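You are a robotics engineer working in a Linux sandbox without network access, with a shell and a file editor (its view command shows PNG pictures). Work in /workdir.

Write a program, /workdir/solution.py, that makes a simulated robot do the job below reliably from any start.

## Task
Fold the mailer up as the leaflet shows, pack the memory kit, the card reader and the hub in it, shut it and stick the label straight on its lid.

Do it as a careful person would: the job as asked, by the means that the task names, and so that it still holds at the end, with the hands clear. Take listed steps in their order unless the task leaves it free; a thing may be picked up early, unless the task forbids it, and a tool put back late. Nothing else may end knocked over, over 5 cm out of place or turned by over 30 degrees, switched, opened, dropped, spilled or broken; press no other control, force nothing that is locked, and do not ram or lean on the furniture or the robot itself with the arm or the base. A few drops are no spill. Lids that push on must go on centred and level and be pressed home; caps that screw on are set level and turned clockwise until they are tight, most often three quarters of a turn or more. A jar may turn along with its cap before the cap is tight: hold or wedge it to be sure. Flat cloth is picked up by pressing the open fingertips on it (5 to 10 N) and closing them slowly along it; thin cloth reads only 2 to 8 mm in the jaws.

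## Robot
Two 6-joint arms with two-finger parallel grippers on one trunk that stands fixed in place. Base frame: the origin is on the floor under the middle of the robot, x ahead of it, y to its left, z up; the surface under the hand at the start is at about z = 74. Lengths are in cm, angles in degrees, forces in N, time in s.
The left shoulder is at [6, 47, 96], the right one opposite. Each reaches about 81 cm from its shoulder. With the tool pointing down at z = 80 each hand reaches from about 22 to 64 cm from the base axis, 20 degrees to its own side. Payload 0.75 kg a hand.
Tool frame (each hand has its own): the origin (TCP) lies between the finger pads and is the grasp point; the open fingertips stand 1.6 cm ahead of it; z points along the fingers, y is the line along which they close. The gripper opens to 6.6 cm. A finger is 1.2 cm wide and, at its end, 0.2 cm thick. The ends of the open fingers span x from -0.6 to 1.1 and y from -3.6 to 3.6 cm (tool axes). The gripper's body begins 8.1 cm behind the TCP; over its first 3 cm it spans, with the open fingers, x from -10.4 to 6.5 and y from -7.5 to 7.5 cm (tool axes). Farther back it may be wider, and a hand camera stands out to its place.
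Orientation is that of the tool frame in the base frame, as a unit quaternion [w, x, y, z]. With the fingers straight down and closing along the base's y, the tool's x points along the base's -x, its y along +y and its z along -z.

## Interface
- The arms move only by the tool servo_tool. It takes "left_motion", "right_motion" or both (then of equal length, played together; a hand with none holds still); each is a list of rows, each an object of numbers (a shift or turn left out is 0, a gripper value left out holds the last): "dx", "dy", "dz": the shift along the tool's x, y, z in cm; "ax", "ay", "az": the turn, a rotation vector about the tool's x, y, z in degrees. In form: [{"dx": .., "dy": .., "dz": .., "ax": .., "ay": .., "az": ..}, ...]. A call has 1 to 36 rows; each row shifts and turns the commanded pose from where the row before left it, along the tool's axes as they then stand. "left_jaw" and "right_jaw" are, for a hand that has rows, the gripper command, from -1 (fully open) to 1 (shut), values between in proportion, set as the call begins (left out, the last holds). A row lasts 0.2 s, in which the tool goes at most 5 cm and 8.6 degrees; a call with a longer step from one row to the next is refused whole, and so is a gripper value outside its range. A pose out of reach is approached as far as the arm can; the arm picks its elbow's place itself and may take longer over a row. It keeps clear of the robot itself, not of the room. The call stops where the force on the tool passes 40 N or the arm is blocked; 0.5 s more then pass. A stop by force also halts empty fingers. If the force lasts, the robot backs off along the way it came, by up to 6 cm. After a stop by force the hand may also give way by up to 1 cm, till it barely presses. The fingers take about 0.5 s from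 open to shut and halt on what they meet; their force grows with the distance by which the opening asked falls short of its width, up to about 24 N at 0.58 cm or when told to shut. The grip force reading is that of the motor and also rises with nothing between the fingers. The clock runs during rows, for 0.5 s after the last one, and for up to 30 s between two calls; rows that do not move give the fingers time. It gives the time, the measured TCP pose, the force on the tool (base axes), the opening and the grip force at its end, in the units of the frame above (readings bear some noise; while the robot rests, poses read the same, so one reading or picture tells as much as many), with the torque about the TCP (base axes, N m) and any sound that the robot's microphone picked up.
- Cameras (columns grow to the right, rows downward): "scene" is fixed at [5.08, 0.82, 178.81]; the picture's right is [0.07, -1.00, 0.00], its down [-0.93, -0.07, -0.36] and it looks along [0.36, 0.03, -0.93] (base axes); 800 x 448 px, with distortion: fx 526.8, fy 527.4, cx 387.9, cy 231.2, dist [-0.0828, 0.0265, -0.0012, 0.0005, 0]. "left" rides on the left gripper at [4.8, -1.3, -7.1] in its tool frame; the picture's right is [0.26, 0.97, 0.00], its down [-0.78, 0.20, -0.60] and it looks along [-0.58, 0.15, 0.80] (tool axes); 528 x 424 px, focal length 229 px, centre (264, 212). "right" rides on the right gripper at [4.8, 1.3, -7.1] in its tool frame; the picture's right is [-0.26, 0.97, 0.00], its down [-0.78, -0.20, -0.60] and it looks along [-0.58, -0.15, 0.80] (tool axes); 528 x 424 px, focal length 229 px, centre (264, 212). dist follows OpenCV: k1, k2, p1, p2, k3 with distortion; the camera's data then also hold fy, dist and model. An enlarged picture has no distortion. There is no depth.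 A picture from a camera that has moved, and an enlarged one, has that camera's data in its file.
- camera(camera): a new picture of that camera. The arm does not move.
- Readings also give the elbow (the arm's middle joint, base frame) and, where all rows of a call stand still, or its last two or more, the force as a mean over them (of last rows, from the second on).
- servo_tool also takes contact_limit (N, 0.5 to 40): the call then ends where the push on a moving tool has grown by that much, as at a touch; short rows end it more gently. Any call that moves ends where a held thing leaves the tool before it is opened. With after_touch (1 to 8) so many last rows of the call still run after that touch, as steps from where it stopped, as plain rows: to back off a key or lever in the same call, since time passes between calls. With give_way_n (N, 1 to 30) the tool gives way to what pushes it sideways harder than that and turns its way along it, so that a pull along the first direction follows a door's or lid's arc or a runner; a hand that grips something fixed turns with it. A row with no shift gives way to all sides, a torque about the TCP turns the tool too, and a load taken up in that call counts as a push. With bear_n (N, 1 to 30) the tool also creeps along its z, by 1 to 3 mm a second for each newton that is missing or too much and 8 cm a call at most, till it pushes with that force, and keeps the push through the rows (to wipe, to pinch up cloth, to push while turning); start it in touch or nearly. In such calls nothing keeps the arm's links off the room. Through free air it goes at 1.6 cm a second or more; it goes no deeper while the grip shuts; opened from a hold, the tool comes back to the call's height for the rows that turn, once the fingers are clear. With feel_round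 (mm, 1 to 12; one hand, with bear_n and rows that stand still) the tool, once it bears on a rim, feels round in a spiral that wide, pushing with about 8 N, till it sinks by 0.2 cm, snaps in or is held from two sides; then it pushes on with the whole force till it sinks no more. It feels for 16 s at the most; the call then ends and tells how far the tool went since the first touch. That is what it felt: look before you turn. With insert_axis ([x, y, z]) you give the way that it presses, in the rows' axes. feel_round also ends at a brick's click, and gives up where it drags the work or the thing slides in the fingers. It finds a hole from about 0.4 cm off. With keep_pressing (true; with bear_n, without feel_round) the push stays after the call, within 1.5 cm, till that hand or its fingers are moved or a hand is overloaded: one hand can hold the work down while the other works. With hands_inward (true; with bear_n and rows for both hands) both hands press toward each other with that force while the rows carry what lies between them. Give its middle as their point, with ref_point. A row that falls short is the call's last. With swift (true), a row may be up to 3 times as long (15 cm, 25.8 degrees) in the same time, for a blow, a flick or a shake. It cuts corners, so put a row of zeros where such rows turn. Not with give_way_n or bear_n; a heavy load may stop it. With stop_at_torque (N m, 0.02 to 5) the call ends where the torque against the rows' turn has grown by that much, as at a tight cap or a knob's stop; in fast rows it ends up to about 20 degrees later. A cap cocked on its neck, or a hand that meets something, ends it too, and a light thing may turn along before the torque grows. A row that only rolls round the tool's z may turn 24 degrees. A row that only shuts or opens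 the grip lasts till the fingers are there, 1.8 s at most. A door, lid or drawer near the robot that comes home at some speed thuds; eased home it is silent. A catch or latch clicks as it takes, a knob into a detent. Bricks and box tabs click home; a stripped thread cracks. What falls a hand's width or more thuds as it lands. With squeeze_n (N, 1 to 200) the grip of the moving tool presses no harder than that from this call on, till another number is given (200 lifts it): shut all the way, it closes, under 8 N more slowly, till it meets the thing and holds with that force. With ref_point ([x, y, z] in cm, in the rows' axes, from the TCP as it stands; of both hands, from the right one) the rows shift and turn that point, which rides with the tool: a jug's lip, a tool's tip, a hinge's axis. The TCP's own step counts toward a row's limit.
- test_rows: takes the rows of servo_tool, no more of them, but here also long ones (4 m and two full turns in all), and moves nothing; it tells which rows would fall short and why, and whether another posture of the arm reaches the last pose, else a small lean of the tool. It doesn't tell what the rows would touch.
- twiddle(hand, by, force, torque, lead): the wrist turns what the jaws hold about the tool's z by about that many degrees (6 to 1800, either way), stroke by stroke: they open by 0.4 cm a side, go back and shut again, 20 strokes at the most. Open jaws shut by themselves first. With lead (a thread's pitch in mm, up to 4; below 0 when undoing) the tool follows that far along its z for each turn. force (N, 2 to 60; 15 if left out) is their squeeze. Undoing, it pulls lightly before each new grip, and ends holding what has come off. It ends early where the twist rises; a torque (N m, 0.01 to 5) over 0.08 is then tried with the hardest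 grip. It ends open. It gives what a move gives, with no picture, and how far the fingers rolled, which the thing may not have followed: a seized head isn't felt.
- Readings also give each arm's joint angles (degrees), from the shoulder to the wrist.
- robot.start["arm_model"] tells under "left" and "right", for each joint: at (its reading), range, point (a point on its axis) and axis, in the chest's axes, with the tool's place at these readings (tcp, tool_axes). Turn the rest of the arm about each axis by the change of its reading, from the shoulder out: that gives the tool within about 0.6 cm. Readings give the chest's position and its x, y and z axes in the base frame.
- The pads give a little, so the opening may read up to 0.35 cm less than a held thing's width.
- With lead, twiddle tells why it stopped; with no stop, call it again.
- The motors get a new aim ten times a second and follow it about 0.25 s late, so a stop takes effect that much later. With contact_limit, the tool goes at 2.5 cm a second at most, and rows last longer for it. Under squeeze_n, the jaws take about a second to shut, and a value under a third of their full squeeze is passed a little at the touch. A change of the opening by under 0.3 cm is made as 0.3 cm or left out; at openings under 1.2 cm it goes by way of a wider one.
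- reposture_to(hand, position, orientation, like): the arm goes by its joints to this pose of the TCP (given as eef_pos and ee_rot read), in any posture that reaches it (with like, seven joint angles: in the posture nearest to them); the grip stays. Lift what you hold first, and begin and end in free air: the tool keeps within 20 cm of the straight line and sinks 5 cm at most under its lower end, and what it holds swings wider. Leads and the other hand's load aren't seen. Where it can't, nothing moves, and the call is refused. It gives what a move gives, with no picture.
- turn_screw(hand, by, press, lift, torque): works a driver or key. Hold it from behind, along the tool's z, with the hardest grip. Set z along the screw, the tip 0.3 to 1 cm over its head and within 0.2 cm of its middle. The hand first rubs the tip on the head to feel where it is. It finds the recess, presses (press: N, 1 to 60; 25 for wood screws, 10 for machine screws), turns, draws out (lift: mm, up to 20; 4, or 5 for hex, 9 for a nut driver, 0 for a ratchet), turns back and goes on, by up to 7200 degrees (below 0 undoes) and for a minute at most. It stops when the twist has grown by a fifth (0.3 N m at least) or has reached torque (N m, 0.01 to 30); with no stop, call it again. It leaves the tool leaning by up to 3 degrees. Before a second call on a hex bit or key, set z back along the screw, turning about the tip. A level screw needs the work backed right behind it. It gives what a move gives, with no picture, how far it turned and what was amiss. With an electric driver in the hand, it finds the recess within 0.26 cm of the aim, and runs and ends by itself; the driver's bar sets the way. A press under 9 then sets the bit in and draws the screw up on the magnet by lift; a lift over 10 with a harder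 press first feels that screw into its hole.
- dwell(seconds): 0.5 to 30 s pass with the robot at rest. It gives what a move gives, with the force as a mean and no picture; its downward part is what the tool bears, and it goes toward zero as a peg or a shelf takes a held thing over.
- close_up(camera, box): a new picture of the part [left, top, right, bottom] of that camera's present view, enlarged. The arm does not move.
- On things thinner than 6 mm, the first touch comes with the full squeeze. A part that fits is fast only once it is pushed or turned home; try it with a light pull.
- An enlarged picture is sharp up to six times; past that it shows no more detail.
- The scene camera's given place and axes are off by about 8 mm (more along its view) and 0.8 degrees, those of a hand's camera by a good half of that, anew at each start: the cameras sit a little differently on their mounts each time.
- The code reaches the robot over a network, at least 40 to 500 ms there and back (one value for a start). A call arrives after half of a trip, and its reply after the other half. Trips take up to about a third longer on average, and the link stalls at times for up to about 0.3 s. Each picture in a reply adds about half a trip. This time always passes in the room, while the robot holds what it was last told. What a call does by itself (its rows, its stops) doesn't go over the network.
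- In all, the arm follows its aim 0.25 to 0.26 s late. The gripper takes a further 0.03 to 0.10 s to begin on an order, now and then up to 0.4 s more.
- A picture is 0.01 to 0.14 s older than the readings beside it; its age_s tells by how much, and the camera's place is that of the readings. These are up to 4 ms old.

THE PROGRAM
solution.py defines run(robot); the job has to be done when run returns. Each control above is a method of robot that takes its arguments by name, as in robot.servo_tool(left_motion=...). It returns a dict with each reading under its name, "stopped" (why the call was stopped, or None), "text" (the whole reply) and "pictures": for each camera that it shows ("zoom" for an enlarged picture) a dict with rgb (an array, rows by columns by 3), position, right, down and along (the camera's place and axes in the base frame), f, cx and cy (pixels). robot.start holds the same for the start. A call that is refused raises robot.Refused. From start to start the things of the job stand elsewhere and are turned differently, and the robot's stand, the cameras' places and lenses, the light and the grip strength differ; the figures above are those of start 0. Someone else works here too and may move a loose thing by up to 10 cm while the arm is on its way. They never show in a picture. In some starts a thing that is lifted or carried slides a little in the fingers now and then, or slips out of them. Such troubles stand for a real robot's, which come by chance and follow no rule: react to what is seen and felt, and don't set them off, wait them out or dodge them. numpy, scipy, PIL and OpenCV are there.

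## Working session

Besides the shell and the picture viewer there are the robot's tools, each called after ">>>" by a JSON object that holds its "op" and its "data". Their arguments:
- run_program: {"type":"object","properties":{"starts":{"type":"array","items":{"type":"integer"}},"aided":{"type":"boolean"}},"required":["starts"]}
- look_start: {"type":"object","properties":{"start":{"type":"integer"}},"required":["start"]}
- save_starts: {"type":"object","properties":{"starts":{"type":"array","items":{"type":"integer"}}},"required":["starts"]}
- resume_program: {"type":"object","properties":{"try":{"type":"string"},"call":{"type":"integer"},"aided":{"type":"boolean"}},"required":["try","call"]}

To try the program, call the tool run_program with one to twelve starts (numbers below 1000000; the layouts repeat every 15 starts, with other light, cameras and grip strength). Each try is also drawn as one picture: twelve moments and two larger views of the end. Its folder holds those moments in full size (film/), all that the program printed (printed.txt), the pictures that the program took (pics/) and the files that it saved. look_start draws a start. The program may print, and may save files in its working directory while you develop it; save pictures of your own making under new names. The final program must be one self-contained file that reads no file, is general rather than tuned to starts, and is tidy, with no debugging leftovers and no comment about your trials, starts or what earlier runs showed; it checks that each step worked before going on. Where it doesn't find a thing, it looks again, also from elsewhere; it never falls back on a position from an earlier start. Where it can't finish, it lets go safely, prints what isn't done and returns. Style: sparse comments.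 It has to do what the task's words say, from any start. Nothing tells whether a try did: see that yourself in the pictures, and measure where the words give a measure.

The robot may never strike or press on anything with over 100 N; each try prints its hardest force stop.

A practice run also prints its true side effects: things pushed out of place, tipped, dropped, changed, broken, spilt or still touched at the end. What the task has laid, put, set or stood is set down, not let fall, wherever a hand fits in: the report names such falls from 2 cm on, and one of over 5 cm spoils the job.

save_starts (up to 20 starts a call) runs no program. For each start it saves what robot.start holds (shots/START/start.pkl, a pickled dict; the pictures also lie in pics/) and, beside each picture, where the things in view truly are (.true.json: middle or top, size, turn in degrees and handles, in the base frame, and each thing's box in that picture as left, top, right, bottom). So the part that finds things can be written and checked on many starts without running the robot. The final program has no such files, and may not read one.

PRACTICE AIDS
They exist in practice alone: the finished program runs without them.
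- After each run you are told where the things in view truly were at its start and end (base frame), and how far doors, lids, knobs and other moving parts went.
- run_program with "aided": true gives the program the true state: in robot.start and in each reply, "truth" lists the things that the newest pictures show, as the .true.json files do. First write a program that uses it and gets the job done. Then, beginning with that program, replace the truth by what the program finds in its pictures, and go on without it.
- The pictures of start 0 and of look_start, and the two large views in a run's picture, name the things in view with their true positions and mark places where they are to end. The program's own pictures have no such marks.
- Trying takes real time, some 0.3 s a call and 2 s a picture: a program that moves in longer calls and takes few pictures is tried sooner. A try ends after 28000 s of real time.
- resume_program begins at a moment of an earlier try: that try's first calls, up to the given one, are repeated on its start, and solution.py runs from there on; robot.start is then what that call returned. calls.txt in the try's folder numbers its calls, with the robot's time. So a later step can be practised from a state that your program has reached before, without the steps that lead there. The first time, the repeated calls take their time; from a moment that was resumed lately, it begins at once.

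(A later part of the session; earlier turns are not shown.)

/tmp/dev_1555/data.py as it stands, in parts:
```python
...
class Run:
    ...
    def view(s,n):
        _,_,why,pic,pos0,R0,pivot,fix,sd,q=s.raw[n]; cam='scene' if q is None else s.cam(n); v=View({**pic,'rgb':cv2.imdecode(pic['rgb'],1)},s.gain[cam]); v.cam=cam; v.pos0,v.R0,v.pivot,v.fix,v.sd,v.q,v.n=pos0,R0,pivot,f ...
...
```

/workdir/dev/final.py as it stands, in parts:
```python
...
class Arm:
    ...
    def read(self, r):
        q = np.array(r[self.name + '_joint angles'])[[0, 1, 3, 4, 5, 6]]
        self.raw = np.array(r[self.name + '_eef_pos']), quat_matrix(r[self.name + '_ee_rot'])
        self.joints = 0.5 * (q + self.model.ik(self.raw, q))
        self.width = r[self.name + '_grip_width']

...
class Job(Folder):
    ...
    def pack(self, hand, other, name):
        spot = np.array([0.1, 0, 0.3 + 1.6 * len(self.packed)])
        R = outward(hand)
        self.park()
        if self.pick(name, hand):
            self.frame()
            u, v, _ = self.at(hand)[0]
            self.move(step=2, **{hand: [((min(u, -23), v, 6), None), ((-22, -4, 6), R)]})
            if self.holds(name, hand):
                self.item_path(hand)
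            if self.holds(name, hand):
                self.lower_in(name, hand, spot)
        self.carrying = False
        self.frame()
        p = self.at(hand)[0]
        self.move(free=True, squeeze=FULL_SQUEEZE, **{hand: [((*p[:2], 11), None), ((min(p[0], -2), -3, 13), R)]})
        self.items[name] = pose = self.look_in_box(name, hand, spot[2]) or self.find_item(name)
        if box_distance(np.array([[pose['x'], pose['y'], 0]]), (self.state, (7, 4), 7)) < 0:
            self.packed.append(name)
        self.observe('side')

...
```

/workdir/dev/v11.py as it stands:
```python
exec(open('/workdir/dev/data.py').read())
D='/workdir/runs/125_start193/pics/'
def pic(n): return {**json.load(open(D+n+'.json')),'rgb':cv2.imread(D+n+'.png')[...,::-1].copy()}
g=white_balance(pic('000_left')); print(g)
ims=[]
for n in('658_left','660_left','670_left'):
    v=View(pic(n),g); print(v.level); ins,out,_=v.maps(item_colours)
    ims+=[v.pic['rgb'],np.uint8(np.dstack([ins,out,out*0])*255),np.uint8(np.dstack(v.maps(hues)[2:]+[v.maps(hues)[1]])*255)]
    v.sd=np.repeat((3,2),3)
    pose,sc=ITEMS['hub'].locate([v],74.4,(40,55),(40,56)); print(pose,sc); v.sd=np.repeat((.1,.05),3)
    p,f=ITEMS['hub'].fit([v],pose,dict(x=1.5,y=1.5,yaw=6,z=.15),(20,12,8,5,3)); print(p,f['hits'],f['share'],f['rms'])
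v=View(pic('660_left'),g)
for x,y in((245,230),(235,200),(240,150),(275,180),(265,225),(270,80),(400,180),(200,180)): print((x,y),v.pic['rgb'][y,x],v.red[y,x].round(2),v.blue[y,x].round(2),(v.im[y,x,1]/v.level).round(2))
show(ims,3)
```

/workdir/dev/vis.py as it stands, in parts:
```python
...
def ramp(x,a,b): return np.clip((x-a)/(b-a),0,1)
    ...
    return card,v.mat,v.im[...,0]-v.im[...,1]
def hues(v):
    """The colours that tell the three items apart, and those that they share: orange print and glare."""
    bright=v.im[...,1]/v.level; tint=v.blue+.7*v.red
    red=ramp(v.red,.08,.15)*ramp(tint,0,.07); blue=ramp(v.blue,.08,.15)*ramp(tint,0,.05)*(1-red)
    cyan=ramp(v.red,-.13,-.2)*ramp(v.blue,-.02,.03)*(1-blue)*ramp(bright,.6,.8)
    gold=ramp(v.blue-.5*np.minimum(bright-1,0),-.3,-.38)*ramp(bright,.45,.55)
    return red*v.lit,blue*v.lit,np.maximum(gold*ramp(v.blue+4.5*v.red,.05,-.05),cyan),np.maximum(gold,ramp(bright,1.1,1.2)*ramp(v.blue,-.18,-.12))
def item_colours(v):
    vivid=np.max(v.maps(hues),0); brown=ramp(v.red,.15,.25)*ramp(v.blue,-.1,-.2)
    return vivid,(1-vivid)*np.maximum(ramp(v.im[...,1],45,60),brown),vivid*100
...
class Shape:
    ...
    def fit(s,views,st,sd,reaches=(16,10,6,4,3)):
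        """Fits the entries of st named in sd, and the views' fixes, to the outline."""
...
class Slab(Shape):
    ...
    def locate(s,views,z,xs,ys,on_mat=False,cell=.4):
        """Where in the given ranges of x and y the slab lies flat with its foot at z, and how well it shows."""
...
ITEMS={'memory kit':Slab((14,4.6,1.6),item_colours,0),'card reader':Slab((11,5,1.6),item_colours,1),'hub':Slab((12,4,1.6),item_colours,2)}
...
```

```bash
cd /workdir/dev; cp vis.py vis_v1.py; python - <<'E'
s=open('vis.py').read()
old=s[s.index("    cyan=ramp(v.red,-.13,-.2)"):s.index("def item_colours")]
new='''    cyan=ramp(v.red,-.13,-.2)*ramp(v.blue,-.02,.03)*(1-blue)*ramp(bright+2*ramp(v.blue,.04,.14)*.1,.6,.8); yellow=ramp(v.blue+4.5*v.red,.05,-.05)
    gold=ramp(v.blue-.5*np.minimum(bright-1,0)-.17*yellow*ramp(v.red,-.04,0)*ramp(bright,.9,1),-.3,-.38)*ramp(bright,.45,.55)
    return red*v.lit,blue*v.lit,np.maximum(gold*yellow,cyan),np.maximum(gold,ramp(bright,1.1,1.2)*ramp(v.blue,-.18,-.12))
'''.replace('2*ramp(v.blue,.04,.14)*.1','.2*ramp(v.blue,.04,.14)')
open('vis.py','w').write(s.replace(old,new))
E
python v11.py | head -10
cat > v12.py <<'E'
exec(open('/workdir/dev/data.py').read())
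src=open('/workdir/dev/vis_v1.py').read(); NEW=hues; exec(src[src.index('def hues'):src.index('def item_colours')]); OLD=hues
rows=[]
for name in sys.argv[1:]:
    r=Run(name)
    for x in r.slabs:
        if x[1] not in ITEMS or x[5] is None: continue
        why=x[2]; res=[]
        for hues in OLD,NEW:
            V=[r.view(n) for n in x[3]]; slab=ITEMS[x[1]]; sc=0; st=x[4]
            if why=='locate':
                box=r.raw[x[3][0]][2]=='look_in_box'; c=x[5]['centre']
                st,sc=slab.locate(V,st['z'],(c[0]-4,c[0]+4),(c[1]-5,c[1]+5)) if box else slab.locate(V,st['z'],(22,68),(10,68),True)
                p,f=slab.fit(V,st,dict(x=1,y=1,yaw=5),(10,6,4,3))
            elif why=='in_hand': p,f=slab.fit(V,st,dict(x=1,y=1,z=.2,yaw=2,pitch=4),(20,12,8,5,3))
            else: p,f=slab.fit(V,st,dict(x=1.5,y=1.5,yaw=6,z=.15),(20,12,8,5,3))
            res+=[sc,f['share'],np.hypot(p['x']-x[5]['centre'][0],p['y']-x[5]['centre'][1])]
        rows.append((name,x[1],why+('_box' if why=='locate' and box else ''),*res))
for it in ITEMS:
    for why in sorted({r[2] for r in rows}):
        A=np.array([r[3:] for r in rows if r[1]==it and r[2]==why])
        if len(A): print(it,why,len(A),'min',A.min(0).round(2),'mean',A.mean(0).round(2),'max',A.max(0).round(2))
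E
(python v12.py 120_start16{5,6,7,8,9} 120_start17{0,1,2,3,4,7,9} > /tmp/o1 2>&1 &  python v12.py 106_start15{1,3,4,5,6,7,8,9} 106_start16{0,1,2,3} > /tmp/o2 2>&1; wait); cat /tmp/o1; echo; cat /tmp/o2
```

```text
[0.95687175 1.         1.04738498]
174.14267
{'x': np.float64(45.59999999999992), 'y': np.float64(47.999999999999915), 'z': 74.4, 'yaw': -76} 0.44731215
{'x': 45.68951289752228, 'y': 47.55103273810497, 'yaw': -78.10567399617027, 'z': 74.19246174361389} 46 0.6764705882352942 1.4662618539378265
190.6478
{'x': np.float64(46.39999999999992), 'y': np.float64(48.39999999999991), 'z': 74.4, 'yaw': -76} 0.5392234
{'x': 46.22888476764077, 'y': 48.24568355670022, 'yaw': -77.2152486170341, 'z': 74.10157897544615} 43 0.6323529411764706 1.5891685769578332
190.53505
{'x': np.float64(46.39999999999992), 'y': np.float64(48.39999999999991), 'z': 74.4, 'yaw': -76} 0.52800244
{'x': 46.242266390864586, 'y': 48.2010412866584, 'yaw': -77.3764687650907, 'z': 74.0126166513082} 49 0.7205882352941176 1.4598247841947674
memory kit in_hand 12 min [0.   0.82 0.09 0.   0.82 0.09] mean [0.   0.87 0.35 0.   0.88 0.33] max [0.   0.92 0.81 0.   0.92 0.77]
memory kit locate 12 min [0.62 0.49 0.08 0.62 0.49 0.08] mean [0.69 0.71 0.66 0.69 0.72 0.66] max [0.75 0.85 1.45 0.75 0.85 1.45]
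memory kit locate_box 12 min [0.41 0.54 0.14 0.41 0.54 0.14] mean [0.54 0.69 0.47 0.54 0.69 0.47] max [0.64 0.82 0.93 0.64 0.82 0.93]
memory kit sight_item 24 min [0.   0.54 0.06 0.   0.54 0.06] mean [0.   0.76 0.66 0.   0.76 0.66] max [0.   0.97 1.72 0.   0.97 1.72]
card reader in_hand 12 min [0.   0.67 0.05 0.   0.65 0.05] mean [0.   0.76 0.39 0.   0.76 0.39] max [0.   0.84 1.11 0.   0.84 1.1 ]
card reader locate 13 min [0.57 0.6  0.1  0.56 0.62 0.1 ] mean [0.65 0.73 0.67 0.65 0.73 0.67] max [0.74 0.83 1.63 0.74 0.83 1.63]
card reader locate_box 14 min [0.   0.   0.17 0.   0.   0.17] mean [0.41 0.54 1.28 0.41 0.54 1.28] max [0.6  0.8  5.84 0.6  0.8  5.84]
card reader sight_item 26 min [0.   0.54 0.14 0.   0.54 0.14] mean [0.   0.75 0.71 0.   0.75 0.71] max [0.   0.9  1.72 0.   0.9  1.72]
hub in_hand 12 min [0.   0.54 0.12 0.   0.58 0.09] mean [0.   0.62 0.47 0.   0.66 0.55] max [0.   0.75 1.   0.   0.81 1.  ]
hub locate 18 min [0.15 0.34 0.17 0.2  0.21 0.18] mean [0.69 0.66 2.61 0.71 0.68 0.79] max [ 0.84  0.95 34.38  0.85  0.95  1.91]
hub locate_box 15 min [0.   0.   0.09 0.   0.   0.09] mean [0.37 0.49 1.1  0.42 0.57 1.1 ] max [0.54 0.72 5.84 0.62 0.75 5.84]
hub sight_item 30 min [0.   0.   0.12 0.   0.   0.12] mean [0.   0.76 0.89 0.   0.79 0.88] max [0.   0.99 5.86 0.   0.97 5.86]

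memory kit in_hand 11 min [0.   0.73 0.07 0.   0.73 0.07] mean [0.   0.88 0.44 0.   0.88 0.43] max [0.   0.95 1.17 0.   0.94 1.12]
memory kit locate 12 min [0.62 0.35 0.06 0.62 0.35 0.06] mean [0.69 0.69 0.7  0.69 0.69 0.7 ] max [0.76 0.81 1.42 0.76 0.81 1.42]
memory kit locate_box 11 min [0.46 0.63 0.12 0.46 0.63 0.12] mean [0.56 0.7  0.54 0.56 0.7  0.54] max [0.63 0.79 1.01 0.63 0.79 1.01]
memory kit sight_item 22 min [0.   0.49 0.06 0.   0.49 0.06] mean [0.   0.74 0.7  0.   0.74 0.7 ] max [0.   0.87 1.53 0.   0.87 1.53]
card reader in_hand 11 min [0.   0.7  0.07 0.   0.65 0.07] mean [0.   0.78 0.43 0.   0.77 0.43] max [0.   0.85 0.83 0.   0.85 0.83]
card reader locate 13 min [0.5  0.49 0.06 0.49 0.58 0.06] mean [0.64 0.69 0.66 0.64 0.7  0.66] max [0.73 0.84 1.32 0.73 0.84 1.31]
card reader locate_box 11 min [0.41 0.3  0.04 0.41 0.3  0.04] mean [0.46 0.61 0.68 0.46 0.61 0.68] max [0.59 0.84 1.12 0.59 0.84 1.12]
card reader sight_item 23 min [0.   0.33 0.1  0.   0.33 0.1 ] mean [0.   0.73 0.72 0.   0.73 0.72] max [0.   0.91 1.36 0.   0.91 1.36]
hub in_hand 11 min [0.   0.57 0.1  0.   0.57 0.1 ] mean [0.   0.64 0.43 0.   0.66 0.56] max [0.   0.75 0.87 0.   0.77 1.45]
hub locate 17 min [0.15 0.28 0.17 0.16 0.29 0.19] mean [0.63 0.59 1.08 0.65 0.62 1.02] max [0.87 0.94 5.74 0.87 0.94 4.88]
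hub locate_box 12 min [0.22 0.21 0.15 0.25 0.19 0.19] mean [0.41 0.54 0.53 0.46 0.6  0.52] max [0.51 0.74 1.15 0.56 0.85 1.09]
hub sight_item 25 min [0.   0.16 0.12 0.   0.16 0.1 ] mean [0.   0.74 0.89 0.   0.78 0.87] max [0.   1.   1.85 0.   1.   1.81]
```

```bash
cd /workdir/dev; cat fold.py
```

```text
def outward(h,lean=0,tv=0,roll=0): return ori(90-SIDE[h]*(90+roll),SIDE[h]*lean,tv)
def across(h,lean=0,tv=0): return ori(-90,SIDE[h]*lean,tv)
def letter(h): return h[0].upper()
def proud(R,normal,length):
    """How far the last stretch of the shut fingers stands out from their tip along a normal."""
    x,y,z=normal@R; return max(abs(x)*(.6+.3*t)+abs(y)*(.2+.4*t)-z*t for t in(0,length))
VIEWPOINTS={'side':(17,-2,15,outward,20),'front':(11,-6,14,across,12),'end':(19,-6,12,across,8),'rear':(16,12,13,outward,20),'aft':(18,4,14,outward,20)}
def viewpoint(h,kind='side'):
    u,v,z,facing,lean=VIEWPOINTS[kind]
    return np.array([SIDE[h]*u,v,z],float),facing(h,lean)
LABEL_SPOT=np.array([1,-.3,6.65]); LABEL_GRIP=np.array([1.6,-3.1,0]); LABEL_TOOL=Rz(-10)@across('right',70)
class Folder(Bot):
    """The folding moves: one hand works while the other holds the mailer down."""
    prised=False; pressed=False; overfolds=0
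    def park(s):
        for h in list(s.held): s.release(h)
        s.tip(left=0,right=0); s.mv(free=True,jaw=dict(left=OPEN,right=OPEN),**{h:viewpoint(h) for h in HANDS})
    def take_views(s,kinds):
        free=[h for h in HANDS if h not in s.held]; views=[]; s.tip(**dict.fromkeys(free,0))
        for kind in kinds:
            s.mv(free=True,jaw=dict.fromkeys(free,OPEN),**{h:viewpoint(h,kind) for h in free}); views+=[s.hand_view(h) for h in free]
        return views
    def pinch(s,h):
        s.grip(**{h:0}); return s.arm[h].width>.05
    def hold(s,h,p,R,width,force):
        if s.held.get(h)!=p:
            for k in list(s.held): s.release(k)
            s.tip(**{h:0}); s.mv(free=True,jaw={h:width},**{h:[((SIDE[h]*9,-1,14),R),(np.add(p,[0,0,8]),R)]}); s.land(**{h:(p,R)}); s.held[h]=p
        s.press(**{h:(0,0,-force)})
    def unhold(s,h):
        s.held.pop(h,None); s.press(**{h:(0,0,0)}); p,R=s.at(h); s.mv(free=True,**{h:(p+[0,0,3],R)})
    def release(s,h):
        s.unhold(h); p,R=s.at(h); s.mv(free=True,**{h:[((p[0]+SIDE[h]*2,min(p[1],0),11),R),viewpoint(h)]})
    def bear_down(s,h,arc,angle,goal):
        """Presses on along the arc till the crease is at the goal or gives no more; returns the angle reached."""
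        force=14; seen=[]
        for _ in range(24):
            a=angle(*s.at(h,True)); seen.append(a)
            if a>goal or len(seen)>6 and a<seen[-4]+.5: break
            force=np.clip(force+np.clip(30-np.linalg.norm(s.r[h+'_force']),-3,3),10,28); p,R,F=arc(min(a+5,goal+2))
            if s.mv(rows=4,force={h:np.array(F)*force/np.linalg.norm(F)},**{h:(p,R)}): force-=8
        return a
    def front_wall(s,h,o,push=12):
        """Prises the edge of the flat wall off the table, or, once there is a gap, bends the wall over."""
        sd=SIDE[h]; a0=max(s.st['front'],0); first=a0<3 or a0<12 and not s.prised; s.prised=first; gap=min(6.4*cs(a0)[1],2); u=sd*4.5
        s.hold(o,(-sd*1,5.8,.3),outward(o,38),OPEN,17); H=s.at(o); s.tip(**{h:sd*3.3})
        def arc(a):
            c,n=cs(a); F=np.interp(a,[0,25,60],[push,push*.85,0])*np.interp(a0,[2,8],[1,.6]); N=np.interp(a,[a0,a0+8],[0,4.5])
            below=np.interp(a,[50,90],[gap+.05,1.2]); edge=on_panel(dict(front=min(a,90)),'front',u,np.interp(a,[25,60],[-11.4,-11.6]),0)-[0,0,below]
            face=on_panel(dict(front=a),'front',u,np.interp(a,[90,130],[-10.6,-11]),0)
            return edge if a<=90 else face,outward(h,np.interp(a,[30,90],[0,22]),np.interp(a,[0,30],[-7,-2])),(0,F*c+N*n*np.interp(a,[132,145],[1,.6]),-F*n+N*c)
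        def holder(a): return (*H,(0,-np.interp(a,[30,60,130],[arc(a0)[2][1]*.7,3,1]),-17))
        p,R,F=arc(a0); s.mv(free=True,jaw={h:OPEN},**{h:((sd*8,-11,10),outward(h,10))})
        s.feel(h,p+[0,-1.6,0],R); s.mv(step=.3,**{h:(p+[0,-.6,0],R)}); s.mv(step=.3,force={h:F,o:holder(0)[2]},**{h:(p,R),o:(None,None)})
        s.path(steps(a0,30 if first else 135,3),**{h:arc,o:holder})
        if not first:
            reached=s.bear_down(h,arc,lambda p,R:np.degrees(np.arctan2(p[2]-.3,-5.41-p[1])),150)
            s.overfolds+=1; s.path(steps(reached,105,6),**{h:lambda a:(*arc(a)[:2],(0,0,0))})
        p,R=s.at(h); s.mv(free=True,force={h:(0,0,0),o:(0,0,-17)},**{h:[(p+[0,-1.5,2],R),(p+[sd*2,-1.5,5],outward(h,20))],o:(None,None)})
        s.observe('side',**dict(front=6) if first else dict(front=85,earFL=-8,earFR=-8))
    def back_wall(s,h,o):
        """The back wall is reached by way of the lid: that is prised up, raised, pinched and hauled over."""
        s.hold(o,(SIDE[h]*2,-2,.4),outward(o,25,-8),0,16)
        if s.st['lid']+s.st['back']<8:
            s.prise_lid(h,o); s.observe('rear',lid=20,back=2)
        elif s.raise_lid(h,o):
            s.haul_back(h,o); s.park(); s.observe('front','side',back=84,lid=-33,earBL=-38,earBR=-38)
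        else: s.observe('rear',lid=45,back=4)
    def lid_tool(s,h,a,lean=0,tv=0): return Rz(-SIDE[h]*np.degrees(np.arctan(.35*max(cs(a)[0],0))))@outward(h,lean,tv)
    def prise_lid(s,h,o,push=10):
        sd=SIDE[h]; s.tip(**{h:-sd*3.3}); s.mv(free=True,jaw={h:OPEN},**{h:((sd*12,18,11),s.lid_tool(h,0,10))})
        def arc(a):
            c,n=cs(a); N=np.interp(a,[0,14],[0,2.5]); back=min(a/2,14)
            return on_panel(dict(back=back,lid=a-back),'lid',sd*10.2,20.6)-[0,0,.2],s.lid_tool(h,a,0,np.interp(a,[0,30],[8,2])),(-sd*.33*push,-push*c-N*n,-push*n+N*c)
        p,R,F=arc(0); s.feel(h,p+[sd*.5,1.5,0],R); s.mv(step=.3,**{h:(p+[sd*.2,.6,0],R)})
        s.mv(step=.3,force={h:F,o:(sd*2,push*.65,-17)},**{h:(p,R),o:(None,None)}); s.path(steps(0,48,3),**{h:arc})
        s.mv(free=True,step=1.5,force={h:(0,0,0),o:(0,0,-16)},**{h:(s.at(h)[0]+[sd*1,3.5,.5],None),o:(None,None)})
        s.mv(free=True,**{h:(s.at(h)[0]+[sd*4,-1,4],outward(h,20))})
    def raise_lid(s,h,o):
        sd=SIDE[h]; s.tip(**{h:-sd*3.3}); a0=s.st['lid']+s.st['back']; gap=min(9*cs(a0)[1],1.8)
        def arc(a):
            c,n=cs(a); back=s.st['back']+np.interp(a,[a0,a0+20],[0,8]); N=np.interp(a,[a0,a0+15],[0,3]); F=np.interp(a,[0,50],[4,0])
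            p=on_panel(dict(back=back,lid=a-back),'lid',sd*np.interp(a,[60,90],[10.4,8.3]),20.8,0); p[2]-=np.interp(a,[45,65,90],[gap,2,4.3])
            return p,s.lid_tool(h,a,np.interp(a,[25,85],[0,25]),np.interp(a,[0,30],[8,0])),(-sd*.33*(F+N*n),-F*c-N*n,-F*n+N*c)
        p,R,F=arc(a0); s.mv(free=True,jaw={h:OPEN},**{h:(p+[sd*3,1.3,8],s.lid_tool(h,a0,15))})
        s.land(**{h:(p+[sd*.4,1.3,0],R)}); s.mv(step=.4,force={h:F,o:(0,2,-16)},**{h:(p,R),o:(None,None)})
        s.path(steps(a0,90,3),**{h:arc}); p,R=s.at(h); s.tip(**{h:0})
        for w in(5,3.5,2,0): s.mv(jaw={h:w},**{h:(p+[0,-w/2-.15,0],R)})
        if s.pinch(h): return True
        s.grip(**{h:3}); s.mv(free=True,force={h:(0,0,0)},**{h:(p+[sd*9,0,6],R)})
    def haul_back(s,h,o):
        sd=SIDE[h]
        def at(a,lid): return on_panel(dict(back=a,lid=lid-a),'lid',sd*8.3,16.6),outward(h,25,90-lid)
        def arc(a):
            c,n=cs(a); k=np.interp(a,[120,132],[0,1])
            return *at(a,np.interp(a,[10,55,105,120,135,150],[90,90,64,62,85,105])),(1-k)*np.interp(a,[8,20],[0,5])*np.array([0,-n,c])+k*np.array([0,0,-10])
        def reached(p,R):
            height=p[2]-.15-4.73*np.hypot(R[0,1],R[1,1]); return 180-np.degrees(np.arcsin(np.clip(height/6.46,0,1)))
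        def ease(a): return *at(a,np.interp(a,[95,130,166],[58,62,80])),(0,0,np.interp(a,[130,166],[0,-12]))
        s.path(steps(s.st['back']+8,122,4),**{h:arc})
        s.held.pop(o); s.press(**{o:(0,0,0)}); p,R=s.at(o); s.mv(free=True,**{o:[(p+[-sd*1,0,2],R),(p+[-sd*18,0,8],R)]})
        s.path(steps(122,140,3),**{h:arc})
        s.bear_down(h,arc,reached,160)
        s.mv(step=1,force={h:(0,0,-12)},**{h:[at(166,lid) for lid in(100,90,80)]})
        s.path(steps(166,95,5),**{h:ease})
        s.grip(**{h:4}); p,R=s.at(h); s.mv(free=True,**{h:(p+R@[5,0,-8],R)})
    def fold_ear(s,h,o,wall,top=168):
        sd=SIDE[h]; name='ear'+letter(wall)+letter(h); vs=1 if wall=='back' else -1; e0=s.st[name]; s.hold(o,(-sd*1.9,-1,.3),across(o),OPEN,20); s.tip(**{h:0})
        def arc(e,off=0,load=1):
            R,t=panel_frames({**s.st,name:e})[name]
            v=vs*np.interp(e,[10,55],[7.9 if wall=='back' else 6.4,7.9])
            return R@[sd*12.7,v,-.2-off]+t,Rz(-sd*vs*np.interp(e,[60,172],[0,24]))@outward(h,45),R[:,2]*load*np.interp(e,[e0,e0+20],[0,2.5])
        p,R,_=arc(e0,1.6)
        way=(sd*18,p[1]*.5,11),p+[sd*5.5,0,5.5],p+[sd*2,0,2],p; s.mv(free=True,jaw={h:0},**{h:[(point,R) for point in way]})
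        s.mv(step=.5,**{h:arc(e0)[:2]}); H=s.at(o); s.path(steps(e0,top,5),**{h:arc,o:lambda e:(*H,arc(e)[2]*[-1,-1,0]+[0,0,-20])}); s.press(**{o:(0,0,-20)})
        s.path(steps(top,80,8),**{h:lambda e:arc(e,.3,0)}); s.mv(free=True,**{h:(s.at(h)[0]+[sd*5,0,6],None)})
        s.observe('aft' if wall=='front' else 'side','end',**{name:88,wall:s.st[wall]-6})
    def square_walls(s,h,o):
        """Takes the back and the front ear by the top and swings their walls upright again."""
        sd=SIDE[h]; R=across(h,14,-10); s.hold(o,(-sd*3,-1.3,.3),across(o,0,-9),4,20); s.tip(**{h:0})
        for wall,vs in(('back',1),('front',-1)):
            ear='ear'+letter(wall)+letter(h); a0=min(s.st[wall],84); p=on_panel(s.st,ear,sd*12.4,vs*9.5)
            def arc(a): return on_panel({wall:a,ear:90},ear,sd*12.4,vs*9.5),R,ramp(a,a0,a0+6)*np.array([0,-vs*2.5,-9])
            s.mv(free=True,jaw={h:3.3},**{h:(p+[sd*2,0,7],R)}); s.land(**{h:(p,R)}); s.mv(rows=3,jaw={h:1.4},**{h:arc(a0)[:2]})
            s.grip(**{h:0}); s.path(steps(a0,97,2.5),**{h:arc}); s.mv(force={h:(0,0,0)},**{h:arc(92)[:2]})
            s.grip(**{h:2.6}); s.mv(free=True,**{h:(s.at(h)[0]+[sd*1.3,0,5],R)})
        s.observe('aft',front=84,back=87)
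    def tuck_ears(s,h):
        sd=SIDE[h]; R=outward(h,45); s.tip(**{h:0}); s.mv(free=True,jaw={h:4},**{h:[((sd*15,0,9),R),((sd*12,0,2.7),R)]})
        s.mv(step=.6,force={h:(-sd*3,0,0)},**{h:((sd*7.2,0,2.7),R)}); s.mv(step=.6,force={h:(0,0,0)},**{h:((sd*11,0,2.7),R)})
        s.mv(free=True,**{h:((sd*15,0,9),R)})
    def side_wall(s,h,o):
        n=letter(h)
        if s.st['outer'+n]>22: return s.roll_side(h,o)
        s.hold(o,(SIDE[o]*3,-1,.3),across(o,5,-10),2.5,17)
        if s.st['inner'+n]>6:
            s.raise_side(h); s.observe('end',**{'outer'+n:34,'top'+n:-3,'inner'+n:s.st['inner'+n]+4})
        else:
            if h=='right': s.tuck_ears(h)
            s.prise_side(h,o); s.observe('end',**{'inner'+n:13})
    def prise_side(s,h,o,push=8):
        sd=SIDE[h]; n='inner'+letter(h); s.tip(**{h:-sd*3.3}); s.mv(free=True,jaw={h:OPEN},**{h:((sd*22,0,10),across(h))})
        def arc(a):
            c,k=cs(a); N=np.interp(a,[0,12],[0,3.3]); F=np.interp(a,[0,35,60],[push,push,push*.6])
            return on_panel({n:a},n,sd*22.3,0)-[0,0,np.interp(a,[0,60],[.2,.4])],across(h,np.interp(a,[0,14],[7,0])),(-sd*(F*c+N*k),0,-F*k+N*c)
        p,R,F=arc(0); s.feel(h,p+[sd*1.4,0,0],R); s.mv(step=.3,**{h:(p+[sd*.4,0,0],R)}); s.mv(step=.3,force={h:F,o:(sd*5,0,-17)},**{h:(p,R),o:(None,None)})
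        a=45; s.path(steps(0,a,3),**{h:arc})
        while a<64 and s.at(h,True)[0][2]<4.3: s.path(steps(a,a+3,1.5),**{h:arc}); a+=3
        s.mv(free=True,step=1.5,force={h:(0,0,0),o:(0,0,-17)},**{h:(s.at(h)[0]+[sd*3,0,1.5],across(h,10)),o:(None,None)})
    def raise_side(s,h):
        sd=SIDE[h]; n=letter(h); s.tip(**{h:-sd*3.3}); c0=s.st['inner'+n]; c1=10+c0/.56; gap=min(6.2*cs(c0)[1]-.1,1.8)
        def arc(a):
            g={'outer'+n:max(a,0),'top'+n:np.interp(a,[-10,14,40],[0,10,6]),'inner'+n:np.interp(a,[-10,14,40],[c0,c1,c1-5])}; t=sum(g.values())
            edge=on_panel(g,'inner'+n,sd*22.7,0,0)-[0,0,gap]; face=on_panel(g,'inner'+n,sd*(22.7-gap),0,0)
            return edge if t<90 else face,across(h,np.interp(t,[60,100],[8,15])),np.interp(a,[-10,10,30,70],[0,1,.7,.5])*np.array([-sd*4,0,1.5])
        p,R,_=arc(-10); s.mv(free=True,jaw={h:OPEN},**{h:(p+[sd*1.3,0,8],R)}); s.land(**{h:(p+[sd*1.3,0,0],R)}); s.mv(step=.5,**{h:(p,R)})
        s.path(steps(-10,70,2.5),**{h:arc})
        s.path(steps(70,35,6),**{h:lambda a:(arc(a)[0]+[sd*(70-a)/12,0,0],arc(a)[1],(0,0,0))}); s.mv(free=True,**{h:(s.at(h)[0]+[sd*2,0,5],None)})
    def raise_tent(s,h,a0,width):
        """Pushes up a side wall whose inner wall is already bent over, and closes the fingers to either side of its ridge."""
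        sd=SIDE[h]; n='outer'+letter(h); s.tip(**{h:-sd*3.3})
        def arc(a): return on_panel({n:a},n,sd*14.7,0,0),across(h,np.interp(a,[60,90],[45,35]),np.interp(a,[60,90],[0,-6])),(-sd*2*ramp(a,a0,a0+15),0,0)
        p,R,_=arc(a0-15); s.mv(free=True,jaw={h:OPEN},**{h:[(p+[sd*4,0,7],R),(p+[sd*2,0,2],R)]}); s.mv(step=.7,**{h:(p,R)}); s.path(steps(a0-15,90,4),**{h:arc})
        for w in steps(OPEN,width,1.2): s.tip(**{h:-sd*w/2}); s.mv(jaw={h:w},**{h:arc(90)[:2]})
    def roll_side(s,h,o):
        """Rolls the inner wall over the ears, pinches it to the outer wall and presses the ridge till both tabs click."""
        sd=SIDE[h]; n=letter(h); a0=s.st['outer'+n]; tented=s.st['top'+n]+s.st['inner'+n]>60
        c0=min(s.st['inner'+n],30); c1=min(10+c0/.56,48); t0=min(a0,55)+c0; t1=96+c0+(c1-c0)*.35; t2=104+c1; t3=178+c1
        def shape(t):
            a=np.interp(t,[t0,t1],[t0-c0,91]); b=np.interp(t,[t0,t1,t2,t3],[0,5,13,87]); lean=np.interp(t,[185,225,250,270],[35,15,3,5])
            d=np.interp(t,[95,118],[1.7,1.1])
            if t>=180:
                d=np.interp(t,[200,235],[1.1,1.25])/cs(min(t,252)-180)[0]; d=np.interp(t,[252,270],[d,4.7])
            wall,origin=panel_frames({'outer'+n:a,'top'+n:b,'inner'+n:t-a-b})['inner'+n]; p=wall@[sd*(16.5+d),0,0]+origin; edge=wall@[sd*22.7,0,0]+origin
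            if t<80: p[2]=max(p[2],edge[2]-3.3); p[0]=edge[0]-sd*(edge[2]-p[2])*.2
            N=np.interp(t,[t0,t1,t2,t2+15],[0,3,24/(d+.5),21/(d+.5)]); T=np.interp(t,[t1,t2,200,230],[0,.25,.25,.5])*N
            inward=np.interp(t,[150,170,195,235,252],[0,2,5,4,0]); push=wall@[sd*T,0,N]*[1-ramp(t,180,195),1,1]-[sd*inward,0,0]
            return p,across(h,lean,np.interp(t,[150,205],[0,-10])),push,(9.48-sd*p[0])/cs(lean)[0]
        if s.st['outer'+letter(o)]<80: s.hold(o,(-sd*4.3,-.6,.3),across(o,18,-11),0,20)
        else:
            if o in s.held: s.release(o)
            s.seat(o,15,8.3)
        s.clicks=0; stages=[181,200,220,235,244,252,261,270]
        if tented: s.raise_tent(h,a0,shape(stages[0])[3])
        else:
            p,R,_,_=shape(t0); off=np.array([sd*2,0,3*max(-cs(t0)[0],0)]); s.tip(**{h:sd*1.8}); stages.insert(0,t2+12)
            s.mv(free=True,jaw={h:3.6},**{h:[(p+off+[sd*.5,0,6],R),(p+off,R)]}); s.mv(step=.5,**{h:(p,R)}); s.path(steps(t0,stages[0],3),**{h:shape})
        for start,end in zip(stages,stages[1:]):
            w=shape(end)[3]; s.tip(**{h:sd*w/2}); s.path(steps(start,end,3),jaw={h:w},**{h:shape})
        s.lock_tabs(h); s.unhold(o); s.mv(free=True,**{o:(s.at(o)[0]+[0,0,6],None)}); s.check_side(h)
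    def lock_tabs(s,h):
        """Rocks and presses the pinched wall; one that is pinched flat is kept under load, or its tabs would spring out."""
        s.grip(**{h:0}); s.tip(**{h:0}); p=s.at(h)[0]; flat=s.arm[h].width<1.2
        for push in(10,14,16) if s.arm[h].width<2.3 else ():
            s.mv(force={h:(0,0,-16*flat)},**{h:(p+[0,0,-.2 if flat else .4],across(h,12,-10))})
            s.mv(force={h:(0,0,-18 if flat else -push)},turn=4,**{h:(p+[0,0,-.4],across(h,0,-10))})
            if s.clicks>1: break
        s.mv(force={h:(0,0,0)},**{h:(s.at(h,True)[0],None)}); s.grip(**{h:3.6}); s.mv(free=True,**{h:(s.at(h)[0]+[0,1.2,7],None)})
    def check_side(s,h):
        n=letter(h); s.tabs[h]+=s.clicks; s.park()
        s.observe('front','side',front=88,back=86,**{'outer'+n:90,'top'+n:88,'inner'+n:92,'earF'+n:90,'earB'+n:90})
        if s.st['outer'+n]<75: s.tabs[h]=0
    def seat(s,h,force=18,u=8.4,v=0,width=5,skew=0):
        """Presses two fingertips on the ridge of a side wall."""
        sd=SIDE[h]; R=Rz(-sd*skew)@outward(h,55); s.tip(**{h:0}); p=np.array([sd*u,v,7.05])
        s.mv(free=True,jaw={h:width},**{h:(p+[0,0,4],R)}); s.land(**{h:(p,R)}); s.press(**{h:(0,0,-force)})
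    def fold_wing(s,h,o):
        """Bends a wing of the lid in, following the lid as it sways."""
        sd=SIDE[h]; n='wing'+letter(h); L0=s.st['lid']; w0=np.clip(s.st[n],0,90); s.tip(**{h:0})
        def arc(w,off=0,load=1):
            W=[14,50,90,130,175]; k=ramp(w,w0-10,w0+14); lean=np.interp(w,W,[55,48,42,38,32]); tool=Rz(-sd*np.interp(w,W,[0,0,5,15,20]))@outward(h,lean)
            sway=np.interp(w,W,[24,22,10,-11,-28] if w0<20 else [20,16,5,-13,-23]); R,t=panel_frames({**s.st,n:max(w,w0),'lid':L0+k*sway})[n]; u=sd*np.interp(w,W,[12.6,12.5,12.3,12.3,12.6])
            return R@[u,17.2,-proud(tool,R[:,2],1.4)-off]+t,tool,R[:,2]*load*k*3.5
        p,R,_=arc(w0-10,1.5); s.mv(free=True,jaw={h:0},**{h:[((sd*20,0,14),R),(p+[sd*7,0,1],R),(p,R)]})
        s.hold(o,(sd*2.5,-.5,.3),outward(o,18,-6),1.5,20); s.mv(step=.5,**{h:arc(w0-10)[:2]}); s.path(steps(w0-10,115,4),**{h:arc})
        top=115 if np.linalg.norm(s.lag(h))>1.5 else 175; s.path(steps(114,top,4),**{h:arc})
        s.path(steps(top,80,8),**{h:lambda w:arc(w,.5,0)}); s.mv(free=True,**{h:(s.at(h)[0]+[sd*7,-2,2],None)})
        s.unhold(o); s.mv(free=True,**{o:(s.at(o)[0]+[0,-2,7],None)}); s.park(); s.observe('front','side',lid=-38,**{n:94})
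    def fold_flap(s,h,o):
        """Pinches the tuck flap and bends it against the lid."""
        sd=SIDE[h]; L0=s.st['lid']+s.st['back']-90
        def at(L,tilt): return on_panel(dict(back=90,lid=L),'flap',-sd*1,22.6,.35),outward(h,np.interp(tilt,[20,50],[12,5]),-tilt)
        def arc(k,load=1): return *at(L0+k*(-62-L0),20+k*39),np.array([0,3,-3*k])*load
        s.seat(o,19); p,R=at(L0,20); s.tip(**{h:sd*3.3})
        s.mv(free=True,jaw={h:OPEN},**{h:[((sd*12,0,20),R),(p-R[:,2]*7+[0,-.5,0],R)]}); s.mv(step=1,**{h:(p+[0,-.5,0],R)})
        for w in(5.2,3.8,2.4,1.2,0): s.tip(**{h:sd*w/2}); s.mv(jaw={h:w},force={h:(0,3,0)},**{h:(p,R)})
        s.grip(**{h:0}); s.path(steps(0,1,.06),**{h:arc}); s.path(steps(1,.25,.1),**{h:lambda k:arc(k,0)})
        s.grip(**{h:3.3}); p,R=s.at(h); s.mv(free=True,**{h:(p-R[:,2]*9,R)}); s.unhold(o); s.park(); s.observe('side',lid=-39,flap=67)
    def shut(s,h,o):
        L0=s.st['lid']+s.st['back']-90; s.pressed=s.st['lid']>55
        if s.pressed: s.press_lid(h,min(L0,80))
        elif L0>14: s.tuck_lid(h,o,min(L0,44))
        else: s.bring_lid(h,o,L0)
    def step_aside(s,o):
        s.press(**{o:(0,0,0)}); s.mv(free=True,**{o:(s.at(o)[0]+[SIDE[o]*6,0,1],None)})
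    def bring_lid(s,h,o,L0):
        """Pushes the lid over from behind, so far that it stays leaning over the box."""
        sd=SIDE[h]; s.seat(o,17,8.75,-3.4,2,8); s.tip(**{h:0}); H=s.at(o)
        def arc(L,load=1):
            c,n=cs(max(L,22)); d=np.interp(L,[32,60],[2.6,3.1]); p=on_panel(dict(back=90,lid=L),'lid',-sd*1.5,22.25,0)+[0,d*n+.2*c,-d*c]
            return p,outward(h,18),load*ramp(L,L0,L0+30)*np.array([0,np.interp(L,[15,32],[-2,0]),np.interp(L,[15,32],[-1,-3])])
        p,R,_=arc(L0-8); s.mv(free=True,jaw={h:0},**{h:[((sd*12,0,22),R),(p+[sd*3,.5,9],R)]}); s.mv(step=1.5,**{h:[(p+[0,.5,5],R),(p,R)]})
        s.path(steps(L0-8,47,3),**{h:arc,o:lambda L:(*H,(sd*1,-.7*arc(L)[2][1],-17))}); s.step_aside(o); top=47
        while top<77 and np.linalg.norm(s.lag(h))<1.5: s.path(steps(top,top+15,2.5),**{h:arc}); top+=15
        s.path(steps(top,10,6),**{h:lambda L:arc(L,0)}); s.press(**{o:(0,0,0)})
        s.mv(free=True,**{k:(s.at(k)[0]+[SIDE[k]*2,1,7],None) for k in HANDS}); s.mv(free=True,**{h:(s.at(h)[0]+[sd*12,-2,0],None)}); s.park(); s.observe('side','end',lid=32)
    def tuck_lid(s,h,o,L0):
        """One finger leads the lid down while the other bends the flap in; the holder leaves before the lid reaches it."""
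        sd=SIDE[h]; s.seat(o,19,8.75,-2,4.2,8); f0=np.clip(s.st['flap'],60,72)+4; s.tip(**{h:-sd*3.3}); bias=np.zeros(3); H=s.at(o)
        def arc(t):
            L=np.interp(t,[0,44,50,70,110],[0,44,44,49,89]); f=np.interp(t,[50,70,79,110],[f0,112,110,90]); g=dict(back=90,lid=L,flap=f)
            c,n=cs(f); d=np.sqrt(6.6**2-(5*n)**2)-5*c; d=d if t<=79 else np.interp(t,[79,90,110],[d,5.9,4.6])
            A=on_panel(g,'lid',0,22.35-d,0); front=max(on_panel(g,'flap',0,27.1,0)[2],7.5)
            tilt=np.degrees(np.arcsin(np.clip((front-A[2])/6.6,-1,1))); tilt=np.interp(t,[79,110],[tilt,3])
            return A+bias,outward(h,10,tilt),(0,np.interp(t,[50,70,110],[0,2,0]),np.interp(t,[L0,50,79,110],[0,-2,-3,-8]))
        p,R,_=arc(L0); holder={o:lambda t:(*H,(sd*1,-.7*arc(t)[2][1],-19))}
        s.mv(free=True,jaw={h:OPEN},**{h:[((sd*12,0,21),R),(p-R[:,2]*7+[0,.6,0],R)]}); s.mv(step=1,**{h:(p+[0,.6,.6],R)}); s.mv(step=.4,**{h:(p,R)})
        T=[L0,50,57,64,70,76,82,110]
        for t0,t1 in zip(T,T[1:]):
            if t0==82: s.step_aside(o); holder={}
            if s.path(steps(t0,t1,1.5),**{h:arc},**holder) or np.linalg.norm(s.lag(h)+bias)>1.8: break
            bias[:]=np.clip(bias-.6*(s.lag(h)+bias),-1,1)
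        s.press(left=(0,0,0),right=(0,0,0)); s.mv(free=True,**{k:(s.at(k)[0]+[SIDE[k]*2,0,9],None) for k in HANDS}); s.park(); s.observe('front','side',lid=80,flap=94)
    def press_lid(s,h,L0):
        def arc(L): return on_panel(dict(back=90,lid=L),'lid',0,20.3,0),outward(h,10),(0,0,-12*ramp(L,L0-5,90))
        p,R,_=arc(L0-10); s.tip(**{h:0}); s.mv(free=True,jaw={h:0},**{h:[((SIDE[h]*12,-3,18),R),(p+[0,0,4],R)]}); s.mv(step=1,**{h:(p,R)})
        s.path(steps(L0-10,91,2),**{h:arc}); s.press(**{h:arc(91)[2]}); s.release(h); s.park(); s.observe('front','side',lid=91,flap=88)
    def item_path(s,h):
        """The way in over the side wall, ahead of the lid's wing."""
        s.mv(step=1.5,**{h:[(p,outward(h)) for p in((SIDE[h]*18,-4,9),(0,-3.3,9),(0,.2,9))]})
    def lay_label(s,h,o,p=LABEL_SPOT+LABEL_GRIP,R=LABEL_TOOL):
        """Rolls the label down from its free end, pins it with the other hand, draws the fingers out and rubs it on."""
        s.tip(left=0,right=0); Q=outward(o,25); c=LABEL_SPOT
        s.mv(step=.5,**{h:(p+[-.4,0,2.6],R)}); s.mv(step=.2,**{h:[(p+[-.3,0,1.6],R),(p+[0,0,.6],R)]})
        s.mv(free=True,jaw={o:3},**{o:(c+[-2,1.5,5],Q)}); s.land(**{o:(c+[-2,1.5,0],Q)}); s.press(**{o:(0,0,-8)})
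        s.carrying=False; p=p+[0,0,1.1]; s.mv(rows=5,jaw={h:1.3},**{h:(p,R)}); s.mv(step=.4,**{h:(p-R[:,2]*6,R)})
        s.mv(free=True,**{h:[(p+[8,0,5],R),((18,-2,16),across(h,30))]})
        for u,w in((0,2),(0,6.4),(2.2,6.4),(2.2,2),(-2.2,6.4),(-2.2,2)):
            s.mv(step=1,force={o:(0,0,0)},**{o:(s.at(o)[0]+[0,0,1.5],None)}); s.mv(rows=3,jaw={o:w},**{o:(c+[u,0,1.5],Q)})
            s.mv(step=.4,force={o:(0,0,-8)},**{o:(c+[u,0,0],Q)}); s.press(**{o:(0,0,-8)})
        s.unhold(o); s.park()
```

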